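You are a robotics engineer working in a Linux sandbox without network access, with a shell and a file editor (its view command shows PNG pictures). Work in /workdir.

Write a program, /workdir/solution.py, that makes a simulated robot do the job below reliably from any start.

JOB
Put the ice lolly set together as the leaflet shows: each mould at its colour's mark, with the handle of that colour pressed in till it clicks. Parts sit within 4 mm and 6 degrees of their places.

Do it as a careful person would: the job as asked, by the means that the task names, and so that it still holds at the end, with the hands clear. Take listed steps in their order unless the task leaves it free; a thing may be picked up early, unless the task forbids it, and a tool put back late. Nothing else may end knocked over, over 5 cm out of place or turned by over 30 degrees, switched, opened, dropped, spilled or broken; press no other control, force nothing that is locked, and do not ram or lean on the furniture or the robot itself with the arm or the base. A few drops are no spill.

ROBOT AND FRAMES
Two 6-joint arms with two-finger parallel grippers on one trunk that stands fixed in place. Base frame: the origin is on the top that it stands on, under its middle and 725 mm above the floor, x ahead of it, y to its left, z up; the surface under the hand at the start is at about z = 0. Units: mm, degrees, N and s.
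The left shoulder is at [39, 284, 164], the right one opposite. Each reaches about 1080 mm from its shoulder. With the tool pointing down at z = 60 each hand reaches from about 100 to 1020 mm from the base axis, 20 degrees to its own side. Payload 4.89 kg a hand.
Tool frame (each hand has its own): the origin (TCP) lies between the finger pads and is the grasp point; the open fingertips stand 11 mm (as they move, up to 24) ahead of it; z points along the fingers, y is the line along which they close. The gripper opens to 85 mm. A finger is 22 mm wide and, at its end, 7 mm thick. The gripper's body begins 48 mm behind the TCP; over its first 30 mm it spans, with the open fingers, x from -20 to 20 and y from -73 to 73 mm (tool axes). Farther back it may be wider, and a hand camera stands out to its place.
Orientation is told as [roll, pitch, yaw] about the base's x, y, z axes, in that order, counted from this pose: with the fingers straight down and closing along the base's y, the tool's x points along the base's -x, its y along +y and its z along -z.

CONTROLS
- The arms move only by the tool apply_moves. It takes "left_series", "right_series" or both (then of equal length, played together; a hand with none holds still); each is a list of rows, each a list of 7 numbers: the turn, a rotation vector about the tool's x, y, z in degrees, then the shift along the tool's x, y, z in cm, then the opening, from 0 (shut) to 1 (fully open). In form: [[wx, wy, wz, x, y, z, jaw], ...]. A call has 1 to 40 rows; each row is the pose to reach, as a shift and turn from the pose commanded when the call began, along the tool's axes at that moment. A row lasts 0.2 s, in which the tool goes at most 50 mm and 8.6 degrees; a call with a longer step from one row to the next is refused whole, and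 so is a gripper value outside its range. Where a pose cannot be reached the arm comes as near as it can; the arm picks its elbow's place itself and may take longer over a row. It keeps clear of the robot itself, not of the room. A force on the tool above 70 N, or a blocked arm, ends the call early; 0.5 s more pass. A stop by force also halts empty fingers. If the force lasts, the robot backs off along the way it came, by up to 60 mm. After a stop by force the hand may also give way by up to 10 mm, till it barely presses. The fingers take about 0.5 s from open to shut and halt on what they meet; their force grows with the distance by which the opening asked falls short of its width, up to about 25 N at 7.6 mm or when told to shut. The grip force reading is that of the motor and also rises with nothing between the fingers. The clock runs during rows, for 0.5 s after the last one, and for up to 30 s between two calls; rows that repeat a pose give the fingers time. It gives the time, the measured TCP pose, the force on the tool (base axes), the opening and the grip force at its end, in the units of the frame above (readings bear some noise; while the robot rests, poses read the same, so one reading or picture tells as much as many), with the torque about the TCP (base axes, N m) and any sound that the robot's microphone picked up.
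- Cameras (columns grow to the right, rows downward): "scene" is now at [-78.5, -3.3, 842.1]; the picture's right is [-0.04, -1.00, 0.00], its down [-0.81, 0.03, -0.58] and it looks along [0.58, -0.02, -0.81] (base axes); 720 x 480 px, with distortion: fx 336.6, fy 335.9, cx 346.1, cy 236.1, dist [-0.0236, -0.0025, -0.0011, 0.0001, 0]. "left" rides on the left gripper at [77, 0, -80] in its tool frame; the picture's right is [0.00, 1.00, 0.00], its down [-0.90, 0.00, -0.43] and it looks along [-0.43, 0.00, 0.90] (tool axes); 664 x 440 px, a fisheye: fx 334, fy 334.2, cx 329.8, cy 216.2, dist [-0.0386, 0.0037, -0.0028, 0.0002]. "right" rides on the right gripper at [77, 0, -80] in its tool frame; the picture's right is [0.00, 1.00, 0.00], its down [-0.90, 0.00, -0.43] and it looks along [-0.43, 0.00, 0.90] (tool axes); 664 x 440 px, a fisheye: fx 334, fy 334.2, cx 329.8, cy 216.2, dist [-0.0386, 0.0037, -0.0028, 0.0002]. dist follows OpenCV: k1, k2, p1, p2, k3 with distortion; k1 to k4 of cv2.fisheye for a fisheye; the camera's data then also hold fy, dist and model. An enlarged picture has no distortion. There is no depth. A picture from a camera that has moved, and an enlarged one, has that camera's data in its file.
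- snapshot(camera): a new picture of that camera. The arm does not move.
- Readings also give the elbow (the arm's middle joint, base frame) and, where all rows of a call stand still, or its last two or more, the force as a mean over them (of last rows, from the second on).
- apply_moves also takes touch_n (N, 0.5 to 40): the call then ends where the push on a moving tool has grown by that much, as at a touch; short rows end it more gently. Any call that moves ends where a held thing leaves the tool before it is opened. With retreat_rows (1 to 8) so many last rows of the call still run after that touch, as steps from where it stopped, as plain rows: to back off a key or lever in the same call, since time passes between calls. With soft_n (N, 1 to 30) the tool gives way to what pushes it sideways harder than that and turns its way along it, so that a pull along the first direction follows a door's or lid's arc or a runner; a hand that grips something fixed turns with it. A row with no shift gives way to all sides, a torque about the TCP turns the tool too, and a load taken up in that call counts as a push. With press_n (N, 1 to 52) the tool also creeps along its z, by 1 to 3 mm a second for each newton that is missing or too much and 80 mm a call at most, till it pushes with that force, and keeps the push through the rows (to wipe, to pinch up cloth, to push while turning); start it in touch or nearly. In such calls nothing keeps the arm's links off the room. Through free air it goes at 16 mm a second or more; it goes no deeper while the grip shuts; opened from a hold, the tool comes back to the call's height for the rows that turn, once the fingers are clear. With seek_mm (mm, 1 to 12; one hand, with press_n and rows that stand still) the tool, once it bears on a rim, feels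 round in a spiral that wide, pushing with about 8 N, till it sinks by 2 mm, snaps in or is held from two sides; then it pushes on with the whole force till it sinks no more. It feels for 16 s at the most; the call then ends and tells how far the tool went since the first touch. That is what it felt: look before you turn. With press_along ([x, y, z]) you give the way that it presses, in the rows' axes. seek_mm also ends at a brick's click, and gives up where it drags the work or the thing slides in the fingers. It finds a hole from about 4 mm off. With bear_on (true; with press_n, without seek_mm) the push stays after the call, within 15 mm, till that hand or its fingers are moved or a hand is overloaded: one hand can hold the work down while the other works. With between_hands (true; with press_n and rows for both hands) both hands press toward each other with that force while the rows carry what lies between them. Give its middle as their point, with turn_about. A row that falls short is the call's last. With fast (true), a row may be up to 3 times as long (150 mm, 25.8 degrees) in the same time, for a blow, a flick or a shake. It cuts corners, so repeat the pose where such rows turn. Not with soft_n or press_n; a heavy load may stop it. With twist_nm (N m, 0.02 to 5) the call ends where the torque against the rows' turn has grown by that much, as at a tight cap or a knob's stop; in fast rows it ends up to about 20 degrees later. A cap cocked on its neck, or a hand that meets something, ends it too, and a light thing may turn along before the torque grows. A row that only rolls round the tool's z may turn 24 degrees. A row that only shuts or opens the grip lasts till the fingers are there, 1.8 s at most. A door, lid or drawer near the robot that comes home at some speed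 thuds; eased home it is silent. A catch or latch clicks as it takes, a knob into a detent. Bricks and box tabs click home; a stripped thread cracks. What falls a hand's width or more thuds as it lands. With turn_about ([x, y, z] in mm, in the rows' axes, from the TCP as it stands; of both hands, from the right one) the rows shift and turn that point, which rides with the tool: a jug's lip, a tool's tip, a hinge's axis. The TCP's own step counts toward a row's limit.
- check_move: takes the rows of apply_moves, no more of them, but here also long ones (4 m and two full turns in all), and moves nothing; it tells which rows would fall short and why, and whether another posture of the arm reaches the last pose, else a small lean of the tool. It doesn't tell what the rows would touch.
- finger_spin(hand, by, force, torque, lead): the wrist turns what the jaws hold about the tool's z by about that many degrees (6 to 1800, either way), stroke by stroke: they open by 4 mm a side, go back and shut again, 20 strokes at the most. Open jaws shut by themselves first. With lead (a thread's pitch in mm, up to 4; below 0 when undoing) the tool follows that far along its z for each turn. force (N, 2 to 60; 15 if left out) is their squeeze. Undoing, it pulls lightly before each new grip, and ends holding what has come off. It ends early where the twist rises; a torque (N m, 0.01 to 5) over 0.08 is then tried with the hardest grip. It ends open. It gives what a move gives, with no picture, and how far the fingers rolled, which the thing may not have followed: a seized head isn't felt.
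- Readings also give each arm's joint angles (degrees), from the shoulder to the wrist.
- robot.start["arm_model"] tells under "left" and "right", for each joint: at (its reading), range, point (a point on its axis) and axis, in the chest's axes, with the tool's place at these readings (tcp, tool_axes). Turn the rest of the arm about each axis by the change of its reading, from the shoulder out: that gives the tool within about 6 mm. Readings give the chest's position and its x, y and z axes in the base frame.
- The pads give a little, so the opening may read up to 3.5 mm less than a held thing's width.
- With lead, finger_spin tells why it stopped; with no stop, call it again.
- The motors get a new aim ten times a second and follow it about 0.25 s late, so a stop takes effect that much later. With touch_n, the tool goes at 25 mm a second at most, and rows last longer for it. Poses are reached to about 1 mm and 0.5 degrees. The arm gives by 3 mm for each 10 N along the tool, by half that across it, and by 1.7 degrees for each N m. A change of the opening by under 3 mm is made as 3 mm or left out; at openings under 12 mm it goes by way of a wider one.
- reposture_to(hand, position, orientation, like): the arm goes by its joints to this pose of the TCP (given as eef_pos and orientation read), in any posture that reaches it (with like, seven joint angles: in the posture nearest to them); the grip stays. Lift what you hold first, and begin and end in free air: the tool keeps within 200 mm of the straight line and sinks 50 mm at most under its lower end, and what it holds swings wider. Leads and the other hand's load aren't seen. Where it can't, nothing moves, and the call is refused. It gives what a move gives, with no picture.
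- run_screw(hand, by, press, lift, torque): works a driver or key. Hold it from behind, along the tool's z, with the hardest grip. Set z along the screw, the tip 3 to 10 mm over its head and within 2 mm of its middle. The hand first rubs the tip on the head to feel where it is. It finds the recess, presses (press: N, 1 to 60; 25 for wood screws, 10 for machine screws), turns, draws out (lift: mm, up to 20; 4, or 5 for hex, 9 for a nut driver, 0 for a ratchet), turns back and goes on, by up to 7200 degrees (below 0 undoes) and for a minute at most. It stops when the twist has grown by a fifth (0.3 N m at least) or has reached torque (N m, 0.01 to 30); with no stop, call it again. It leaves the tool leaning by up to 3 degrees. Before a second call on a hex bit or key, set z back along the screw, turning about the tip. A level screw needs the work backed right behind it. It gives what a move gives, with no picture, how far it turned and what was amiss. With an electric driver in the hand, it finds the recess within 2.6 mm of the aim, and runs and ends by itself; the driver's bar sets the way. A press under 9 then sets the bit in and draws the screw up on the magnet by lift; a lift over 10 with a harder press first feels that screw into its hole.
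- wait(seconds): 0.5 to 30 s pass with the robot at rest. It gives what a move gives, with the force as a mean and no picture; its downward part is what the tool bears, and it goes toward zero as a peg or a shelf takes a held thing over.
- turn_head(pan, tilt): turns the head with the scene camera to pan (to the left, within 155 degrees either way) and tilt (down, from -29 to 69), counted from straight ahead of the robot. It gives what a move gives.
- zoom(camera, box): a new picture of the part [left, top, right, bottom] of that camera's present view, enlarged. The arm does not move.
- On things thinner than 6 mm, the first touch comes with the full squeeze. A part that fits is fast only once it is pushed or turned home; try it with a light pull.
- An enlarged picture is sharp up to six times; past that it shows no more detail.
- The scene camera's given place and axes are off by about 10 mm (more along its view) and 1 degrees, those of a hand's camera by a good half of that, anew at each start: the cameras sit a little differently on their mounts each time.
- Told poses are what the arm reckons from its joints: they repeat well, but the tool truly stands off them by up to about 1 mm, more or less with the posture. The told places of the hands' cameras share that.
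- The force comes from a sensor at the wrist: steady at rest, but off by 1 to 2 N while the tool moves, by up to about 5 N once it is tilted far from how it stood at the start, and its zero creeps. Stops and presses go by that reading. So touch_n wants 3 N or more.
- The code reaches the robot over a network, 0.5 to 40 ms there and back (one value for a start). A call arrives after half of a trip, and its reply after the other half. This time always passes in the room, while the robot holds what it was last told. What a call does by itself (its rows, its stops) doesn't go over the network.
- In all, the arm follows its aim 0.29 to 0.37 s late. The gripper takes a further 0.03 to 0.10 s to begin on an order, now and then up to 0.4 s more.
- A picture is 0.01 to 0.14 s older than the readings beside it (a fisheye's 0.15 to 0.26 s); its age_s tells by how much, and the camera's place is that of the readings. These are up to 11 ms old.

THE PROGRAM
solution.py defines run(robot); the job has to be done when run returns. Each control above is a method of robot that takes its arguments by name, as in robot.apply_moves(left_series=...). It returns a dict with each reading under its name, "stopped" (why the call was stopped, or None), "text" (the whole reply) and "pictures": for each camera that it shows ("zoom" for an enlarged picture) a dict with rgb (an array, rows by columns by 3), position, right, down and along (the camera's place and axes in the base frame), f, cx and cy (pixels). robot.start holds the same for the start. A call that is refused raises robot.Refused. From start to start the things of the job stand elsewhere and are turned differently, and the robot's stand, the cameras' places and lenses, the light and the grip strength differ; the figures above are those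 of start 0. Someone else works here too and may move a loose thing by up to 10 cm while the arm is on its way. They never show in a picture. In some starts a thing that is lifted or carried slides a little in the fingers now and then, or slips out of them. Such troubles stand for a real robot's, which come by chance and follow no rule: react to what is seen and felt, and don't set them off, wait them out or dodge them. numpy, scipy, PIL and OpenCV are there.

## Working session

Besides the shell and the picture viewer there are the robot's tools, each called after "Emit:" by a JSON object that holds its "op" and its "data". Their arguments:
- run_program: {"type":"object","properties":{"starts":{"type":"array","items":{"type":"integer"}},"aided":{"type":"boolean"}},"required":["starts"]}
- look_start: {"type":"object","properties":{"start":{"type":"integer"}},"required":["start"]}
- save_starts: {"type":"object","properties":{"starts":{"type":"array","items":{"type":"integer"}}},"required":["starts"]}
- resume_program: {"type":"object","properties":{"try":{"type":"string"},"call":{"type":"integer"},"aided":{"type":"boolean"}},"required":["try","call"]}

Start 0 reads:
time_s: 0.0
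left_eef_pos: [518.7, 214.6, 274.3]
left_orientation: [0.0, -0.1, -0.1]
left_force: [0.0, 0.0, 0.0]
left_wrist_torque: [0.0, 0.0, 0.0]
left_width: 85.2
left_grip_force: 0.0
left_joint angles: [8.7, -0.2, 0.0, 100.9, 100.8, 90.0, 8.6]
left_elbow: [58.1, 413.2, 588.8]
right_eef_pos: [486.5, -279.8, 278.8]
right_orientation: [0.0, 0.0, 0.0]
right_force: [0.0, 0.0, 0.0]
right_wrist_torque: [0.0, 0.0, 0.0]
right_width: 85.2
right_grip_force: 0.0
right_joint angles: [0.8, -7.9, 0.0, 107.3, 99.4, 90.0, 0.8]
right_elbow: [2.0, -414.0, 585.0]
chest position: [0.1, -0.1, 164.0]
chest axes: [[1.0, 0.0, 0.0], [0.0, 1.0, 0.0], [0.0, 0.0, 1.0]]
head pan, tilt: [-2.3, 54.3]
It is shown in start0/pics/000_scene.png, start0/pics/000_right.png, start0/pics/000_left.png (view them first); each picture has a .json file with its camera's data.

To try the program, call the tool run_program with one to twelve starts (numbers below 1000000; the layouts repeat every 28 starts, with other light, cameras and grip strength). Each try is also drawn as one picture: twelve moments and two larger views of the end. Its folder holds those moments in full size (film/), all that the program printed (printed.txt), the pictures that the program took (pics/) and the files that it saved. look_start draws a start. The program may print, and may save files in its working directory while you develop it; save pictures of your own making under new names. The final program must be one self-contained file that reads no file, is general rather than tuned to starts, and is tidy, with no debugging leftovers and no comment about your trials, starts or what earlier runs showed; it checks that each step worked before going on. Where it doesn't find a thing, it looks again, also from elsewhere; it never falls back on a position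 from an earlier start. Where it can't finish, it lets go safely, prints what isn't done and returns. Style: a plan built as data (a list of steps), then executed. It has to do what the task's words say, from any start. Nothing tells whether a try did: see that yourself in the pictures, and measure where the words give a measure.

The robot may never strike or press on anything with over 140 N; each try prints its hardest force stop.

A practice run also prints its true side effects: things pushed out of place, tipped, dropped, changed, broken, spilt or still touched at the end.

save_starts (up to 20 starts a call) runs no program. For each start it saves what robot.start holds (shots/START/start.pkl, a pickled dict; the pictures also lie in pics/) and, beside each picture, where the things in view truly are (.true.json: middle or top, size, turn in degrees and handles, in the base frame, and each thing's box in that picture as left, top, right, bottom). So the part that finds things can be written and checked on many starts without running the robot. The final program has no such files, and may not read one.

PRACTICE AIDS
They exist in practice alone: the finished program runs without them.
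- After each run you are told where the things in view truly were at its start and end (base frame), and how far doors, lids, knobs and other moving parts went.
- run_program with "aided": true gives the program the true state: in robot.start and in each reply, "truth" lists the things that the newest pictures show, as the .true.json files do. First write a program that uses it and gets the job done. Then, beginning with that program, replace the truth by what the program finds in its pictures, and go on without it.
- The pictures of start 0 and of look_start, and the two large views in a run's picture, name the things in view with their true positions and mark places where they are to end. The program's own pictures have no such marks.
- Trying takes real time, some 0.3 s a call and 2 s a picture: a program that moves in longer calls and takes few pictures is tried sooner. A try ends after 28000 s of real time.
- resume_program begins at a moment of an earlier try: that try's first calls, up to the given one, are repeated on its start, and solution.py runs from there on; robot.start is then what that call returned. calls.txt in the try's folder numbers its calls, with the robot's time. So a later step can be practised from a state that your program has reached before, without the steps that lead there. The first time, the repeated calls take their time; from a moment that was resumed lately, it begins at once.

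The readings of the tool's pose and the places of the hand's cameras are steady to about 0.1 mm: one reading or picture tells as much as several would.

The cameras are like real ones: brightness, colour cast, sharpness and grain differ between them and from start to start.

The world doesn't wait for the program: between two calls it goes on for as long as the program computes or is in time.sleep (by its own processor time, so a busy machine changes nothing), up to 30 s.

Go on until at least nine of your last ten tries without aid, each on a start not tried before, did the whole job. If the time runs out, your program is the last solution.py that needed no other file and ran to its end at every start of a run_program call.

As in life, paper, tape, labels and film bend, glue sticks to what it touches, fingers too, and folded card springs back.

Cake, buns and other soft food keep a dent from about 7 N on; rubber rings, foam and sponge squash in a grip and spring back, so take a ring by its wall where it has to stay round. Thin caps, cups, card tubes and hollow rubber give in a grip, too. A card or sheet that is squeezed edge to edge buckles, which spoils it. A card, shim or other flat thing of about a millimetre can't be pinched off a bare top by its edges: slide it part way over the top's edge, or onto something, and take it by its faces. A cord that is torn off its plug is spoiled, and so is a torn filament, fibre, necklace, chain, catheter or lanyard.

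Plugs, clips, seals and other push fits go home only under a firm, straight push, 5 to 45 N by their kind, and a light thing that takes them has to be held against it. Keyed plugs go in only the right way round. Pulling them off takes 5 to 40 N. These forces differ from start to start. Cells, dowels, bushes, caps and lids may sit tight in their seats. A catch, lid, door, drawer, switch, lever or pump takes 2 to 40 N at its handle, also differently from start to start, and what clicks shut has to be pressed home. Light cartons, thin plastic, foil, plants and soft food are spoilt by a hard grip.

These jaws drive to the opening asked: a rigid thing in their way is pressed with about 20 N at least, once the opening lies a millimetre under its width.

```bash
cd /workdir; ls -laR . | head -50; cat start0/pics/*.json; nproc; python3 -V; pip list 2>/dev/null | head -50
```

```text
.:
total 16
drwxr-xr-x  4 agent agent 4096 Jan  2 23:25 .
drwxr-xr-x 22 root  root  4096 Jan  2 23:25 ..
drwxr-xr-x  2 agent agent 4096 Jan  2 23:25 pics
drwxr-xr-x  3 agent agent 4096 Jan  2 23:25 start0

./pics:
total 8
drwxr-xr-x 2 agent agent 4096 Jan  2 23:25 .
drwxr-xr-x 4 agent agent 4096 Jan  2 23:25 ..

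./start0:
total 12
drwxr-xr-x 3 agent agent 4096 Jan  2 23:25 .
drwxr-xr-x 4 agent agent 4096 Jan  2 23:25 ..
drwxr-xr-x 2 agent agent 4096 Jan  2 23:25 pics

./start0/pics:
total 1348
drwxr-xr-x 2 agent agent   4096 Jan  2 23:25 .
drwxr-xr-x 3 agent agent   4096 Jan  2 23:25 ..
-rw-r--r-- 1 agent agent    269 Jan  1  1970 000_left.json
-rw-r--r-- 1 agent agent 376887 Jan  1  1970 000_left.png
-rw-r--r-- 1 agent agent    271 Jan  1  1970 000_right.json
-rw-r--r-- 1 agent agent 414713 Jan  1  1970 000_right.png
-rw-r--r-- 1 agent agent    275 Jan  1  1970 000_scene.json
-rw-r--r-- 1 agent agent 558066 Jan  1  1970 000_scene.png
{"position": [441.2, 215.0, 354.5], "right": [0.0009, 1.0, 0.0014], "down": [0.9017, -0.0014, 0.4323], "along": [0.4323, 0.0009, -0.9017], "f": 334.0, "cx": 329.8, "cy": 216.2, "fy": 334.2, "dist": [-0.0386, 0.0037, -0.0028, 0.0002], "model": "fisheye", "age_s": 0.177}{"position": [409.8, -279.3, 359.7], "right": [-0.0005, 1.0, 0.0018], "down": [0.9023, -0.0004, 0.4311], "along": [0.4311, 0.0019, -0.9023], "f": 334.0, "cx": 329.8, "cy": 216.2, "fy": 334.2, "dist": [-0.0386, 0.0037, -0.0028, 0.0002], "model": "fisheye", "age_s": 0.189}{"position": [-78.5, -3.3, 842.1], "right": [-0.0397, -0.9992, 0.0], "down": [-0.8119, 0.0323, -0.5828], "along": [0.5824, -0.0232, -0.8126], "f": 336.6, "cx": 346.1, "cy": 236.1, "fy": 335.9, "dist": [-0.0236, -0.0025, -0.0011, 0.0001, 0], "model": "radial", "age_s": 0.029}2
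Python 3.13.15
```

View /workdir/start0/pics/000_scene.png

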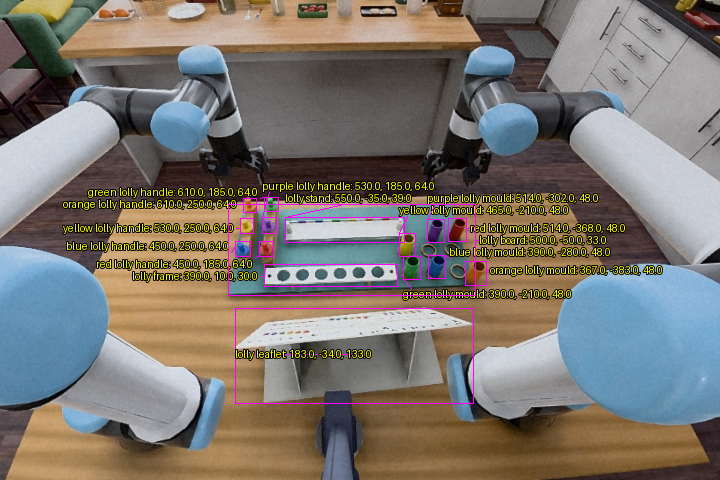

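View /workdir/start0/pics/000_right.png

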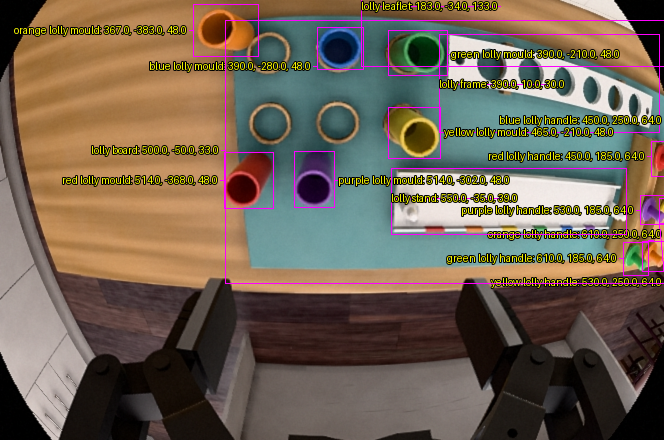

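View /workdir/start0/pics/000_left.png

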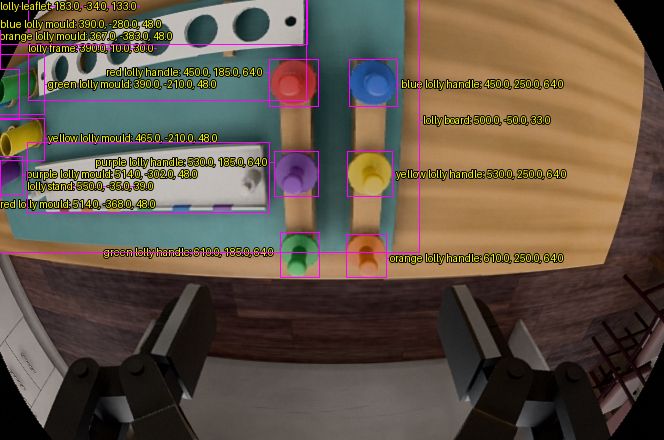

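Emit:
{"op": "save_starts", "data": {"starts": [0,1,2,3,4,5,6,7,8,9,10,11,12,13]}}

```text
shots/0: start.pkl, pics/000_scene.true.json, pics/000_right.true.json, pics/000_left.true.json
shots/1: start.pkl, pics/000_scene.true.json, pics/000_right.true.json, pics/000_left.true.json
shots/2: start.pkl, pics/000_scene.true.json, pics/000_right.true.json, pics/000_left.true.json
shots/3: start.pkl, pics/000_scene.true.json, pics/000_right.true.json, pics/000_left.true.json
shots/4: start.pkl, pics/000_scene.true.json, pics/000_right.true.json, pics/000_left.true.json
shots/5: start.pkl, pics/000_scene.true.json, pics/000_right.true.json, pics/000_left.true.json
shots/6: start.pkl, pics/000_scene.true.json, pics/000_right.true.json, pics/000_left.true.json
shots/7: start.pkl, pics/000_scene.true.json, pics/000_right.true.json, pics/000_left.true.json
shots/8: start.pkl, pics/000_scene.true.json, pics/000_right.true.json, pics/000_left.true.json
shots/9: start.pkl, pics/000_scene.true.json, pics/000_right.true.json, pics/000_left.true.json
shots/10: start.pkl, pics/000_scene.true.json, pics/000_right.true.json, pics/000_left.true.json
shots/11: start.pkl, pics/000_scene.true.json, pics/000_right.true.json, pics/000_left.true.json
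shots/12: start.pkl, pics/000_scene.true.json, pics/000_right.true.json, pics/000_left.true.json
shots/13: start.pkl, pics/000_scene.true.json, pics/000_right.true.json, pics/000_left.true.json
```

```bash
cd /workdir; ls -R shots | head -30; cat shots/0/pics/*scene.true.json; python3 -c "
import pickle
d=pickle.load(open('shots/0/start.pkl','rb'))
for k,v in d.items():
    if k!='pictures': print(k,v)
for k,v in d['pictures'].items(): print(k,{a:b for a,b in v.items() if a!='rgb'})
import cv2,scipy,numpy; print(cv2.__version__,scipy.__version__,numpy.__version__)
"
```

```text
shots:
0
1
10
11
12
13
2
3
4
5
6
7
8
9

shots/0:
pics
start.pkl

shots/0/pics:
000_left.json
000_left.png
000_left.true.json
000_right.json
000_right.png
000_right.true.json
000_scene.json
000_scene.png
000_scene.true.json
{"time_s": 0.0, "things": [{"name": "lolly frame", "centre": [390.0, 10.0, 30.0], "size": [360.0, 50.0, 8.0], "yaw": 90.0, "tilt": 0, "foot_top_z": [26.0, 34.0], "box": [264, 264, 397, 286]}, {"name": "red lolly mould", "centre": [514.0, -368.0, 48.0], "size": [35.0, 35.0, 72.0], "yaw": -30.0, "tilt": 0, "foot_top_z": [12.0, 84.0], "box": [448, 218, 466, 241]}, {"name": "orange lolly mould", "centre": [367.0, -383.0, 48.0], "size": [35.0, 35.0, 72.0], "yaw": 2.0, "tilt": 0, "foot_top_z": [12.0, 84.0], "box": [465, 261, 486, 285]}, {"name": "yellow lolly mould", "centre": [465.0, -210.0, 48.0], "size": [35.0, 35.0, 72.0], "yaw": 90.0, "tilt": 0, "foot_top_z": [12.0, 84.0], "box": [399, 233, 415, 256]}, {"name": "green lolly mould", "centre": [390.0, -210.0, 48.0], "size": [35.0, 35.0, 72.0], "yaw": 90.0, "tilt": 0, "foot_top_z": [12.0, 84.0], "box": [403, 256, 420, 279]}, {"name": "blue lolly mould", "centre": [390.0, -280.0, 48.0], "size": [35.0, 35.0, 72.0], "yaw": 90.0, "tilt":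 0, "foot_top_z": [12.0, 84.0], "box": [428, 255, 445, 278]}, {"name": "purple lolly mould", "centre": [514.0, -302.0, 48.0], "size": [35.0, 35.0, 72.0], "yaw": 13.0, "tilt": 0, "foot_top_z": [12.0, 84.0], "box": [427, 219, 444, 242]}, {"name": "red lolly handle", "centre": [450.0, 185.0, 64.0], "size": [39.0, 39.0, 84.0], "yaw": 90.0, "tilt": 0, "foot_top_z": [22.0, 106.0], "box": [259, 241, 273, 256]}, {"name": "orange lolly handle", "centre": [610.0, 250.0, 64.0], "size": [39.0, 39.0, 84.0], "yaw": 90.0, "tilt": 0, "foot_top_z": [22.0, 106.0], "box": [243, 198, 256, 212]}, {"name": "yellow lolly handle", "centre": [530.0, 250.0, 64.0], "size": [39.0, 39.0, 84.0], "yaw": 90.0, "tilt": 0, "foot_top_z": [22.0, 106.0], "box": [240, 218, 253, 233]}, {"name": "green lolly handle", "centre": [610.0, 185.0, 64.0], "size": [39.0, 39.0, 84.0], "yaw": 90.0, "tilt": 0, "foot_top_z": [22.0, 106.0], "box": [264, 197, 278, 211]}, {"name": "blue lolly handle", "centre": [450.0, 250.0, 64.0], "size": [39.0, 39.0, 84.0], "yaw": 90.0, "tilt": 0, "foot_top_z": [22.0, 106.0], "box": [235, 241, 250, 256]}, {"name": "purple lolly handle", "centre": [530.0, 185.0, 64.0], "size": [39.0, 39.0, 84.0], "yaw": 90.0, "tilt": 0, "foot_top_z": [22.0, 106.0], "box": [262, 217, 276, 233]}, {"name": "lolly board", "centre": [500.0, -50.0, 33.0], "size": [680.0, 300.0, 66.0], "yaw": 90.0, "tilt": 0, "foot_top_z": [0.0, 66.0], "box": [228, 204, 475, 295]}, {"name": "lolly stand", "centre": [550.0, -35.0, 39.0], "size": [360.0, 72.0, 54.0], "yaw": 90.0, "tilt": 0, "foot_top_z": [12.0, 66.0], "box": [285, 217, 404, 242]}, {"name": "lolly leaflet", "centre": [183.0, -34.0, 133.0], "size": [420.0, 193.0, 265.0], "yaw": 93.0, "tilt": 0, "foot_top_z": [0.0, 265.0], "box": [235, 308, 473, 403]}]}stopped None
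text time_s: 0.0
left_eef_pos: [518.7, 214.6, 274.3]
left_orientation: [0.0, -0.1, -0.1]
left_force: [0.0, 0.0, 0.0]
left_wrist_torque: [0.0, 0.0, 0.0]
left_width: 85.2
left_grip_force: 0.0
left_joint angles: [8.7, -0.2, 0.0, 100.9, 100.8, 90.0, 8.6]
left_elbow: [58.1, 413.2, 588.8]
right_eef_pos: [486.5, -279.8, 278.8]
right_orientation: [0.0, 0.0, 0.0]
right_force: [0.0, 0.0, 0.0]
right_wrist_torque: [0.0, 0.0, 0.0]
right_width: 85.2
right_grip_force: 0.0
right_joint angles: [0.8, -7.9, 0.0, 107.3, 99.4, 90.0, 0.8]
right_elbow: [2.0, -414.0, 585.0]
chest position: [0.1, -0.1, 164.0]
chest axes: [[1.0, 0.0, 0.0], [0.0, 1.0, 0.0], [0.0, 0.0, 1.0]]
head pan, tilt: [-2.3, 54.3]
time_s 0.0
left_eef_pos [518.7, 214.6, 274.3]
left_orientation [0.0, -0.1, -0.1]
left_force [0.0, 0.0, 0.0]
left_wrist_torque [0.0, 0.0, 0.0]
left_width 85.2
left_grip_force 0.0
left_joint angles [8.7, -0.2, 0.0, 100.9, 100.8, 90.0, 8.6]
left_elbow [58.1, 413.2, 588.8]
right_eef_pos [486.5, -279.8, 278.8]
right_orientation [0.0, 0.0, 0.0]
right_force [0.0, 0.0, 0.0]
right_wrist_torque [0.0, 0.0, 0.0]
right_width 85.2
right_grip_force 0.0
right_joint angles [0.8, -7.9, 0.0, 107.3, 99.4, 90.0, 0.8]
right_elbow [2.0, -414.0, 585.0]
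chest position [0.1, -0.1, 164.0]
chest axes [[1.0, 0.0, 0.0], [0.0, 1.0, 0.0], [0.0, 0.0, 1.0]]
head pan, tilt [-2.3, 54.3]
arm_model {'left': {'at': [8.67, -0.16, 0.0, 100.86, 100.79, 89.99, 8.61], 'range': [[-170.0, 170.0], [-95.0, 112.0], [0.0, 0.0], [2.0, 164.0], [-66.0, 273.0], [-170.0, 170.0], [-175.0, 175.0]], 'point': [[60.0, 420.0, 0.0], [39.2, 283.6, 0.0], [39.2, 283.6, 0.0], [57.8, 413.3, 425.0], [438.6, 355.2, 352.2], [419.4, 229.7, 352.2], [518.4, 214.5, 252.4]], 'axis': [[0.0, 0.0, -1.0], [0.1507, 0.9886, 0.0], [0.0, 0.0, 0.0], [0.1507, 0.9886, 0.0], [-0.1507, -0.9886, 0.0], [0.9886, -0.1507, 0.0014], [-0.0014, 0.0003, 1.0]], 'slides': [False, False, False, False, False, False, False], 'tcp': [518.6, 214.5, 110.3], 'tool_axes': [[-1.0, 0.001, -0.0014], [0.001, 1.0, -0.0003], [0.0014, -0.0003, -1.0]]}, 'right': {'at': [0.83, -7.87, 0.0, 107.29, 99.41, 89.99, 0.83], 'range': [[-170.0, 170.0], [-95.0, 112.0], [0.0, 0.0], [2.0, 164.0], [-66.0, 273.0], [-170.0, 170.0], [-175.0, 175.0]], 'point': [[60.0, -420.0, 0.0], [58.0, -282.0, 0.0], [58.0, -282.0, 0.0], [1.7, -413.8, 421.0], [388.4, -408.2, 356.9], [386.5, -281.2, 356.9], [486.5, -279.7, 256.9]], 'axis': [[0.0, 0.0, 1.0], [-0.0146, 0.9999, 0.0], [0.0, 0.0, 0.0], [-0.0146, 0.9999, 0.0], [0.0146, -0.9999, 0.0], [-0.9999, -0.0146, 0.0001], [-0.0001, 0.0002, -1.0]], 'slides': [False, False, False, False, False, False, False], 'tcp': [486.5, -279.7, 114.8], 'tool_axes': [[-1.0, -0.0001, 0.0001], [-0.0001, 1.0, 0.0002], [-0.0001, 0.0002, -1.0]]}}
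scene {'position': array([-78.5,  -3.3, 842.1]), 'right': array([-0.0397, -0.9992,  0.    ]), 'down': array([-0.8119,  0.0323, -0.5828]), 'along': array([ 0.5824, -0.0232, -0.8126]), 'f': 336.6, 'cx': 346.1, 'cy': 236.1, 'fy': 335.9, 'dist': array([-0.0236, -0.0025, -0.0011,  0.0001,  0.    ]), 'model': 'radial', 'age_s': 0.029}
right {'position': array([ 409.8, -279.3,  359.7]), 'right': array([-5.0e-04,  1.0e+00,  1.8e-03]), 'down': array([ 9.023e-01, -4.000e-04,  4.311e-01]), 'along': array([ 0.4311,  0.0019, -0.9023]), 'f': 334.0, 'cx': 329.8, 'cy': 216.2, 'fy': 334.2, 'dist': array([-0.0386,  0.0037, -0.0028,  0.0002]), 'model': 'fisheye', 'age_s': 0.189}
left {'position': array([441.2, 215. , 354.5]), 'right': array([9.0e-04, 1.0e+00, 1.4e-03]), 'down': array([ 0.9017, -0.0014,  0.4323]), 'along': array([ 4.323e-01,  9.000e-04, -9.017e-01]), 'f': 334.0, 'cx': 329.8, 'cy': 216.2, 'fy': 334.2, 'dist': array([-0.0386,  0.0037, -0.0028,  0.0002]), 'model': 'fisheye', 'age_s': 0.177}
4.12.0 1.16.1 2.3.5
```

Emit:
{"op": "save_starts", "data": {"starts": [14,15,16,17,18,19,20,21,22,23,24,25,26,27]}}

```text
shots/14: start.pkl, pics/000_scene.true.json, pics/000_right.true.json, pics/000_left.true.json
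shots/15: start.pkl, pics/000_scene.true.json, pics/000_right.true.json, pics/000_left.true.json
shots/16: start.pkl, pics/000_scene.true.json, pics/000_right.true.json, pics/000_left.true.json
shots/17: start.pkl, pics/000_scene.true.json, pics/000_right.true.json, pics/000_left.true.json
shots/18: start.pkl, pics/000_scene.true.json, pics/000_right.true.json, pics/000_left.true.json
shots/19: start.pkl, pics/000_scene.true.json, pics/000_right.true.json, pics/000_left.true.json
shots/20: start.pkl, pics/000_scene.true.json, pics/000_right.true.json, pics/000_left.true.json
shots/21: start.pkl, pics/000_scene.true.json, pics/000_right.true.json, pics/000_left.true.json
shots/22: start.pkl, pics/000_scene.true.json, pics/000_right.true.json, pics/000_left.true.json
shots/23: start.pkl, pics/000_scene.true.json, pics/000_right.true.json, pics/000_left.true.json
shots/24: start.pkl, pics/000_scene.true.json, pics/000_right.true.json, pics/000_left.true.json
shots/25: start.pkl, pics/000_scene.true.json, pics/000_right.true.json, pics/000_left.true.json
shots/26: start.pkl, pics/000_scene.true.json, pics/000_right.true.json, pics/000_left.true.json
shots/27: start.pkl, pics/000_scene.true.json, pics/000_right.true.json, pics/000_left.true.json
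```

```bash
cd /workdir; cat > mont.py <<'E'
import sys,cv2,numpy as np
def mont(files,out,cols=3,scale=1.0):
    ims=[cv2.imread(f) if isinstance(f,str) else f for f in files]
    h=max(i.shape[0] for i in ims);w=max(i.shape[1] for i in ims)
    rows=(len(ims)+cols-1)//cols
    M=np.zeros((rows*h,cols*w,3),np.uint8)
    for k,i in enumerate(ims):
        M[k//cols*h:k//cols*h+i.shape[0],k%cols*w:k%cols*w+i.shape[1]]=i
    if scale!=1: M=cv2.resize(M,None,fx=scale,fy=scale,interpolation=cv2.INTER_AREA)
    cv2.imwrite(out,M)
if __name__=='__main__':
    mont(sys.argv[4:],sys.argv[1],int(sys.argv[2]),float(sys.argv[3]))
E
python3 mont.py m.png 3 0.9 shots/{1,2,3,4,5,6,7,8,9}/pics/000_scene.png
```

```text
(no output)
```

View /workdir/m.png

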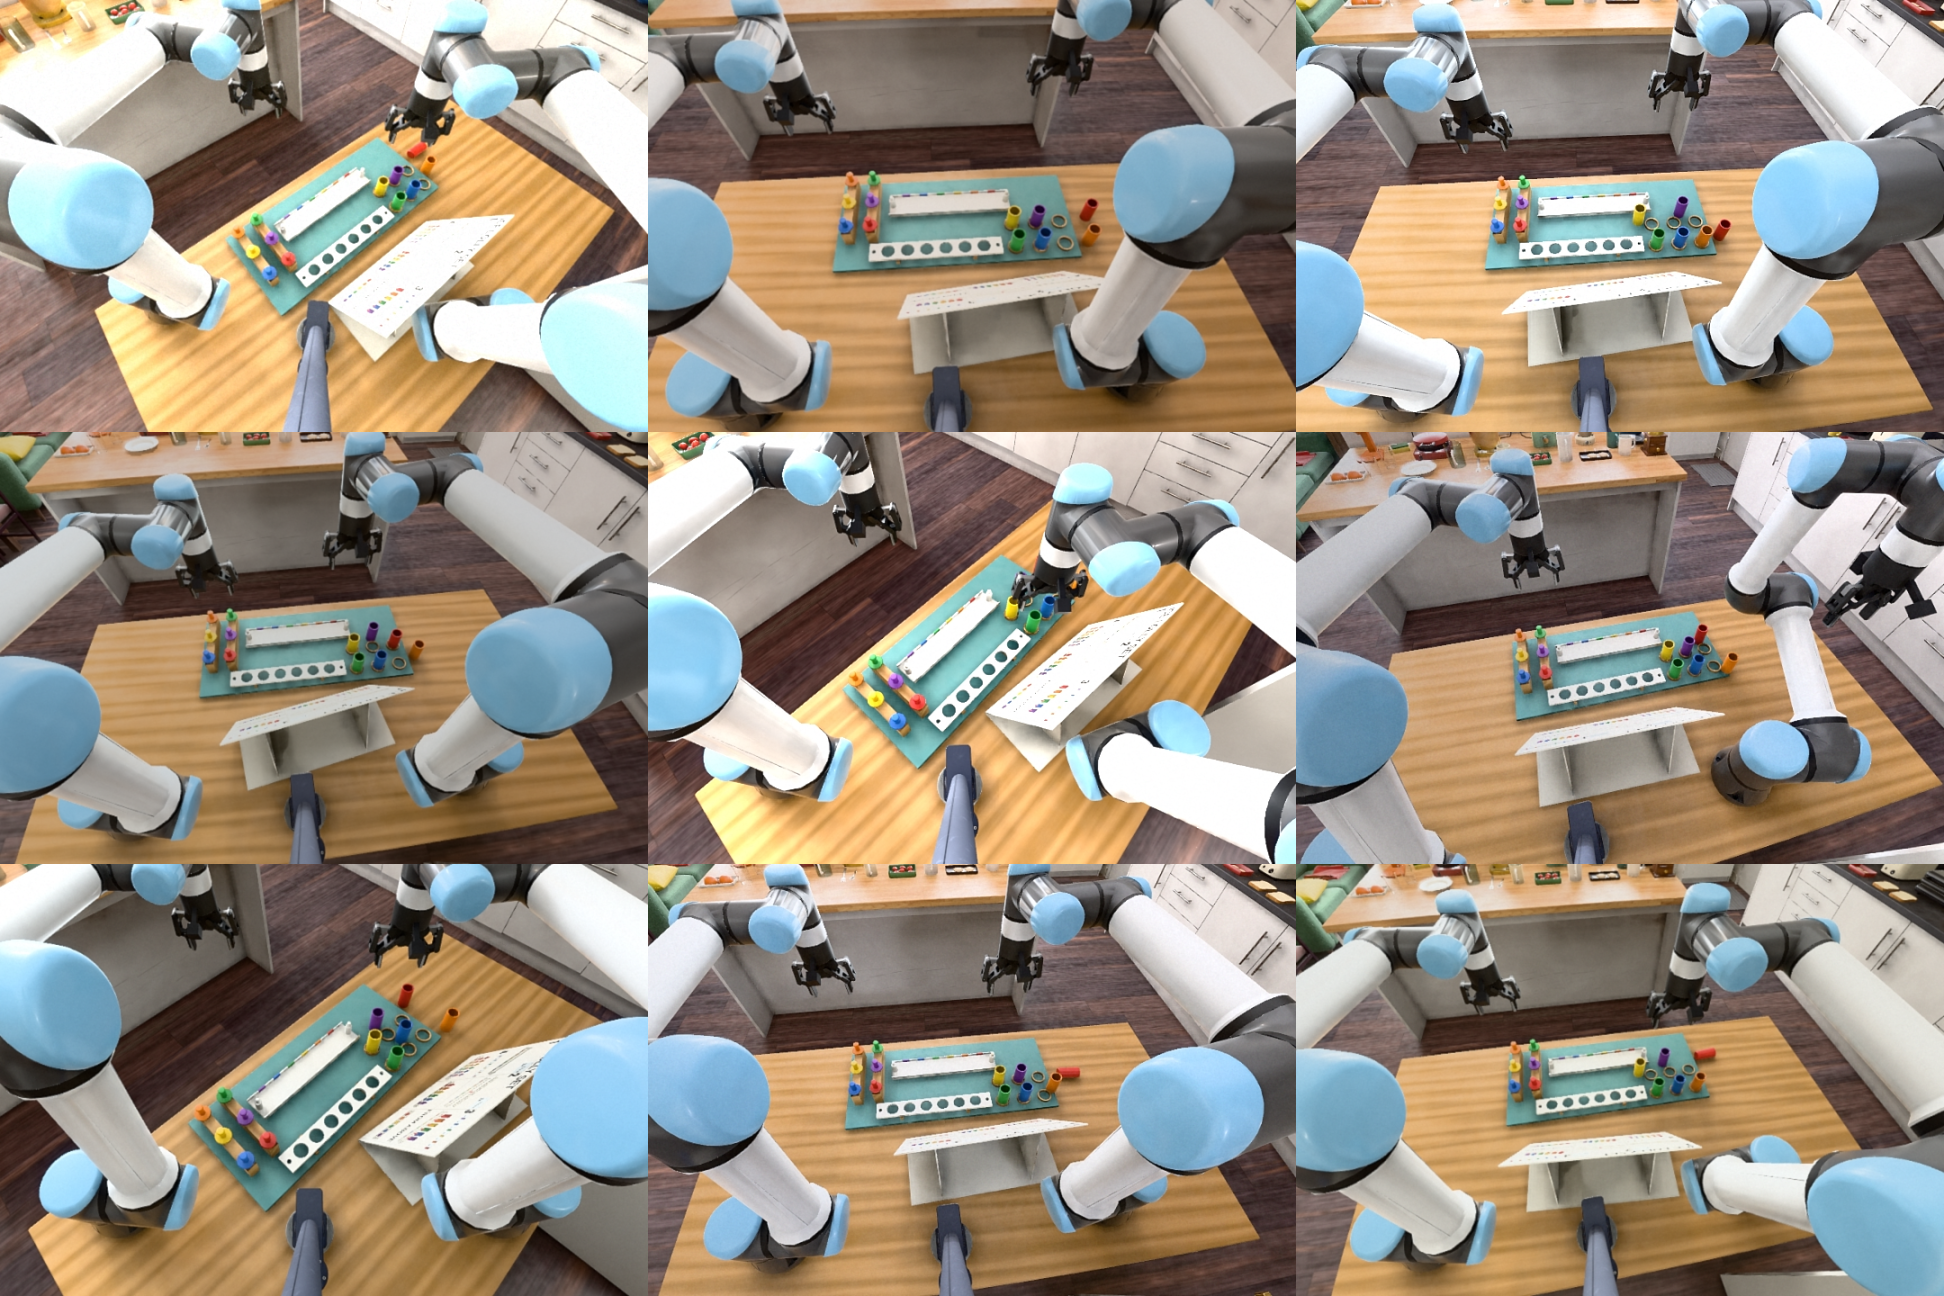

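```bash
cd /workdir; python3 mont.py m.png 3 0.9 shots/{10,11,12,13,14,15,16,17,18}/pics/000_scene.png;python3 mont.py m2.png 3 0.9 shots/{19,20,21,22,23,24,25,26,27}/pics/000_scene.png
cat > tr.py <<'E'
import json,pickle,numpy as np,glob
def truth(s):
    T={}
    for c in ('scene','left','right'):
        try:
            for t in json.load(open(f'shots/{s}/pics/000_{c}.true.json'))['things']: T[t['name']]=t
        except FileNotFoundError: pass
    return T
if __name__=='__main__':
  for s in range(28):
    T=truth(s); d=pickle.load(open(f'shots/{s}/start.pkl','rb'))
    b=T['lolly board']; a=np.radians(b['yaw']-90); R=np.array([[np.cos(a),np.sin(a)],[-np.sin(a),np.cos(a)]])
    print(s,'board',b['centre'],b['yaw'],'L',d['left_eef_pos'],d['left_orientation'],'R',d['right_eef_pos'],d['right_orientation'])
    o=''
    for n,t in T.items():
        if 'board' in n: continue
        p=R@(np.array(t['centre'][:2])-b['centre'][:2])
        if 'handle' in n and s>1: continue
        o+=f" {n.replace('lolly ','').replace(' mould','')}({p[0]:.0f},{p[1]:.0f},{t['centre'][2]:.0f}"+(f" y{t['yaw']-b['yaw']:.0f}" if ('mould' not in n or t['tilt']) else '')+(f" T{t['tilt']}" if t['tilt'] else '')+")"
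    print('   ',o)
E
python3 tr.py
```

```text
0 board [500.0, -50.0, 33.0] 90.0 L [518.7, 214.6, 274.3] [0.0, -0.1, -0.1] R [486.5, -279.8, 278.8] [0.0, 0.0, 0.0]
     frame(-110,60,30 y0) red(14,-318,48) orange(-133,-333,48) yellow(-35,-160,48) green(-110,-160,48) blue(-110,-230,48) purple(14,-252,48) red handle(-50,235,64 y0) orange handle(110,300,64 y0) yellow handle(30,300,64 y0) green handle(110,235,64 y0) blue handle(-50,300,64 y0) purple handle(30,235,64 y0) stand(50,15,39 y0) leaflet(-317,16,133 y3)
1 board [389.0, -35.0, 33.0] 135.0 L [522.9, 202.5, 288.5] [0.0, 0.0, 0.0] R [435.0, -191.4, 316.3] [0.0, 0.0, -0.1]
     frame(-110,59,30 y0) red(8,-402,17 y-271 T90) orange(-74,-358,36) yellow(-35,-160,48) green(-110,-160,48) blue(-110,-231,48) purple(-35,-231,48) red handle(-51,235,64 y0) orange handle(110,300,64 y0) yellow handle(30,300,64 y0) green handle(110,235,64 y0) blue handle(-51,300,64 y0) purple handle(30,235,64 y0) stand(50,15,39 y0) leaflet(-303,8,133 y-1)
2 board [500.0, -50.0, 33.0] 90.0 L [583.1, 294.3, 298.6] [0.1, 0.0, 0.0] R [627.6, -295.8, 345.4] [0.0, 0.0, -0.1]
     frame(-110,60,30 y0) red(-14,-390,36) orange(-101,-371,36) yellow(-35,-160,48) green(-110,-160,48) blue(-110,-230,48) purple(-35,-230,48) stand(50,15,39 y0)
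3 board [500.0, -50.0, 33.0] 90.0 L [513.9, 224.8, 319.7] [0.0, 0.0, 0.0] R [600.6, -247.1, 351.8] [0.0, 0.0, 0.0]
     frame(-110,60,30 y0) red(-85,-366,36) orange(-110,-300,48) yellow(-19,-119,48) green(-110,-160,48) blue(-110,-230,48) purple(2,-255,48) stand(50,15,39 y0)
4 board [500.0, -50.0, 33.0] 90.0 L [529.1, 188.5, 272.3] [0.0, -0.1, 0.1] R [530.7, -182.8, 331.7] [0.0, 0.0, 0.0]
     frame(-110,60,30 y0) red(-35,-300,48) orange(-78,-364,36) yellow(-35,-160,48) green(-110,-160,48) blue(-110,-230,48) purple(4,-233,48) stand(50,15,39 y0) leaflet(-299,2,133 y10)
5 board [389.0, -35.0, 33.0] 135.0 L [529.4, 185.6, 275.7] [0.0, 0.0, 0.0] R [334.3, -197.3, 251.3] [0.1, 0.2, -0.1]
     frame(-110,59,30 y0) red(8,-363,36) orange(-127,-390,36) yellow(-35,-160,48) green(-110,-160,48) blue(-110,-231,48) purple(6,-248,48) leaflet(-297,-72,133 y-7) stand(50,15,39 y0)
6 board [500.0, -200.0, 33.0] 90.0 L [561.0, 6.6, 324.5] [0.0, 0.0, 0.0] R [219.2, -595.2, 401.5] [0.0, 0.0, 0.0]
     frame(-110,60,30 y0) red(4,-295,48) orange(-128,-336,48) yellow(-35,-160,48) green(-110,-160,48) blue(-110,-230,48) purple(-35,-230,48) stand(50,15,39 y0) leaflet(-303,85,133 y-2)
7 board [389.0, -35.0, 33.0] 135.0 L [626.9, 240.7, 253.9] [0.0, 0.1, 0.1] R [524.0, -200.9, 289.2] [0.0, 0.0, 0.0]
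     frame(-110,59,30 y0) red(11,-370,36) orange(-137,-383,36) yellow(-35,-160,48) green(-110,-160,48) blue(-72,-246,48) purple(8,-225,48) stand(50,15,39 y0) leaflet(-312,-127,133 y-9)
8 board [500.0, -50.0, 33.0] 90.0 L [607.1, 254.8, 325.1] [0.0, 0.0, 0.0] R [520.1, -210.1, 358.3] [0.0, 0.0, 0.0]
     frame(-110,60,30 y0) red(-28,-408,18 y-95 T90) orange(-85,-331,48) yellow(-35,-160,48) green(-110,-160,48) blue(-110,-230,48) purple(-35,-230,48) stand(50,15,39 y0) leaflet(-290,-59,133 y2)
9 board [500.0, -100.0, 33.0] 90.0 L [581.8, 196.5, 285.3] [-0.1, -0.1, 0.0] R [398.5, -257.9, 337.1] [0.0, 0.0, 0.0]
     frame(-110,60,30 y0) red(26,-386,18 y-85 T90) orange(-110,-300,48) yellow(-21,-119,48) green(-110,-160,48) blue(-110,-230,48) purple(10,-215,48) stand(50,15,39 y0) leaflet(-332,64,133 y-4)
10 board [500.0, -150.0, 33.0] 90.0 L [558.0, 58.3, 279.0] [-0.1, -0.2, -0.1] R [560.8, -422.3, 302.7] [0.0, 0.0, 0.0]
     frame(-110,60,30 y0) red(13,-335,48) orange(-70,-391,36) yellow(-35,-160,48) green(-110,-160,48) blue(-110,-230,48) purple(-35,-230,48) stand(50,15,39 y0) leaflet(-271,9,133 y-1)
11 board [500.0, -50.0, 33.0] 90.0 L [611.7, 306.4, 300.6] [0.0, 0.0, 0.0] R [579.4, -219.3, 308.0] [0.0, 0.0, 0.0]
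     frame(-110,60,30 y0) red(11,-327,48) orange(-111,-399,36) yellow(-35,-160,48) green(-110,-160,48) blue(-110,-230,48) purple(-35,-230,48) stand(50,15,39 y0) leaflet(-277,-58,133 y-4)
12 board [500.0, -50.0, 33.0] 90.0 L [531.0, 182.5, 348.5] [0.0, 0.0, 0.0] R [639.6, -327.2, 269.7] [0.0, 0.1, 0.0]
     frame(-110,60,30 y0) red(-87,-378,36) orange(-110,-300,48) yellow(-35,-160,48) green(-110,-160,48) blue(-110,-230,48) purple(-16,-264,48) stand(50,15,39 y0)
13 board [460.0, -106.0, 33.0] 135.0 L [554.6, 85.9, 307.1] [0.0, 0.0, 0.0] R [476.2, -296.5, 347.1] [0.0, 0.0, 0.0]
     frame(-110,61,30 y0) red(-11,-363,36) orange(-134,-376,36) yellow(-35,-160,48) green(-110,-160,48) blue(-110,-229,48) purple(-35,-230,48) leaflet(-293,-117,133 y2) stand(49,16,39 y0)
14 board [500.0, -50.0, 33.0] 90.0 L [561.0, 258.3, 265.5] [0.0, 0.0, 0.0] R [520.3, -209.5, 271.5] [0.0, 0.0, 0.0]
     frame(-110,60,30 y0) red(-57,-391,17 y-90 T90) orange(-110,-300,48) yellow(-35,-160,48) green(-110,-160,48) blue(-110,-230,48) purple(-35,-230,48) stand(50,15,39 y0) leaflet(-332,-42,133 y0)
15 board [500.0, -50.0, 33.0] 90.0 L [530.7, 181.9, 326.1] [0.1, 0.0, 0.0] R [347.5, -174.4, 290.1] [0.0, -0.1, 0.0]
     frame(-110,60,30 y0) red(8,-412,18 y-265 T90) orange(-110,-300,48) yellow(-35,-160,48) green(-110,-160,48) blue(-110,-230,48) purple(-35,-230,48) leaflet(-318,-78,133 y1) stand(50,15,39 y0)
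16 board [500.0, -100.0, 33.0] 90.0 L [526.3, 194.2, 307.5] [0.0, 0.0, 0.0] R [478.7, -292.0, 336.2] [0.0, -0.1, 0.1]
     frame(-110,60,30 y0) red(-73,-362,36) orange(-110,-300,48) yellow(-35,-160,48) green(-110,-160,48) blue(-110,-230,48) purple(-35,-230,48) stand(50,15,39 y0)
17 board [389.0, -35.0, 33.0] 135.0 L [556.6, 206.1, 256.7] [0.0, 0.0, 0.0] R [497.0, -260.0, 307.5] [0.0, 0.0, 0.0]
     frame(-110,59,30 y0) red(0,-376,36) orange(-118,-412,18 y-87 T90) yellow(-35,-160,48) green(-110,-160,48) blue(-110,-231,48) purple(-35,-231,48) stand(50,15,39 y0) leaflet(-286,-44,133 y-2)
18 board [389.0, -35.0, 33.0] 135.0 L [536.7, 161.4, 354.8] [0.2, 0.0, -0.1] R [507.3, -239.5, 263.7] [0.0, 0.0, 0.0]
     frame(-110,59,30 y0) red(4,-383,36) orange(-78,-360,36) yellow(-35,-160,48) green(-110,-160,48) blue(-73,-216,48) purple(5,-224,48) leaflet(-269,-59,133 y2) stand(50,15,39 y0)
19 board [389.0, -35.0, 33.0] 135.0 L [532.1, 178.7, 306.2] [0.0, 0.0, 0.0] R [408.3, -242.1, 287.2] [0.1, 0.0, 0.0]
     frame(-110,59,30 y0) red(-47,-380,36) orange(-120,-380,36) yellow(-46,-121,48) green(-110,-160,48) blue(-110,-231,48) purple(-35,-231,48) leaflet(-314,-16,133 y-8) stand(50,15,39 y0)
20 board [500.0, -50.0, 33.0] 90.0 L [581.1, 288.6, 323.1] [0.0, 0.0, 0.0] R [513.2, -227.0, 324.0] [-0.2, -0.2, -0.1]
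     frame(-110,60,30 y0) red(-24,-337,48) orange(-139,-393,36) yellow(-35,-160,48) green(-110,-160,48) blue(-110,-230,48) purple(-35,-230,48) stand(50,15,39 y0) leaflet(-309,-90,133 y-1)
21 board [460.0, -106.0, 33.0] 135.0 L [555.7, 73.4, 314.0] [0.0, 0.1, 0.0] R [372.5, -294.1, 328.0] [0.0, 0.0, 0.0]
     frame(-110,61,30 y0) red(0,-386,36) orange(-66,-367,36) yellow(-35,-160,48) green(-110,-160,48) blue(-110,-229,48) purple(14,-232,48) leaflet(-294,89,133 y-7) stand(49,16,39 y0)
22 board [500.0, -50.0, 33.0] 90.0 L [639.7, 258.1, 311.3] [0.0, 0.0, 0.0] R [627.1, -237.7, 321.2] [0.0, 0.0, 0.1]
     frame(-110,60,30 y0) red(-20,-379,36) orange(-54,-385,17 y-267 T90) yellow(-35,-160,48) green(-110,-160,48) blue(-110,-230,48) purple(-35,-230,48) stand(50,15,39 y0)
23 board [500.0, -150.0, 33.0] 90.0 L [541.9, 145.1, 351.8] [0.0, 0.0, 0.0] R [458.6, -323.1, 265.6] [0.0, 0.0, 0.0]
     frame(-110,60,30 y0) red(-54,-382,17 y-88 T90) orange(-127,-398,36) yellow(-35,-160,48) green(-110,-160,48) blue(-110,-230,48) purple(-35,-230,48) stand(50,15,39 y0) leaflet(-312,100,133 y4)
24 board [389.0, -35.0, 33.0] 135.0 L [515.3, 221.3, 331.7] [0.0, 0.0, 0.0] R [505.2, -242.7, 309.8] [0.0, 0.1, 0.1]
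     frame(-110,59,30 y0) red(9,-313,48) orange(-105,-359,36) yellow(-35,-160,48) green(-110,-160,48) blue(-110,-231,48) purple(-35,-231,48) stand(50,15,39 y0) leaflet(-296,3,133 y-4)
25 board [500.0, -150.0, 33.0] 90.0 L [544.2, 140.2, 358.0] [0.1, -0.1, -0.1] R [382.3, -281.4, 301.9] [0.0, 0.0, 0.0]
     frame(-110,60,30 y0) red(12,-339,48) orange(-76,-375,36) yellow(-35,-160,48) green(-110,-160,48) blue(-110,-230,48) purple(-35,-230,48) leaflet(-308,84,133 y-3) stand(50,15,39 y0)
26 board [500.0, -150.0, 33.0] 90.0 L [638.3, 138.7, 262.4] [0.0, 0.0, 0.1] R [296.2, -251.1, 259.2] [0.0, 0.1, 0.1]
     frame(-110,60,30 y0) red(-20,-363,36) orange(-147,-380,18 y-90 T90) yellow(-35,-160,48) green(-110,-160,48) blue(-110,-230,48) purple(-35,-230,48) leaflet(-302,32,133 y-9) stand(50,15,39 y0)Traceback (most recent call last):
  File "/workdir/tr.py", line 12, in <module>
    b=T['lolly board']; a=np.radians(b['yaw']-90); R=np.array([[np.cos(a),np.sin(a)],[-np.sin(a),np.cos(a)]])
      ~^^^^^^^^^^^^^^^
KeyError: 'lolly board'
```

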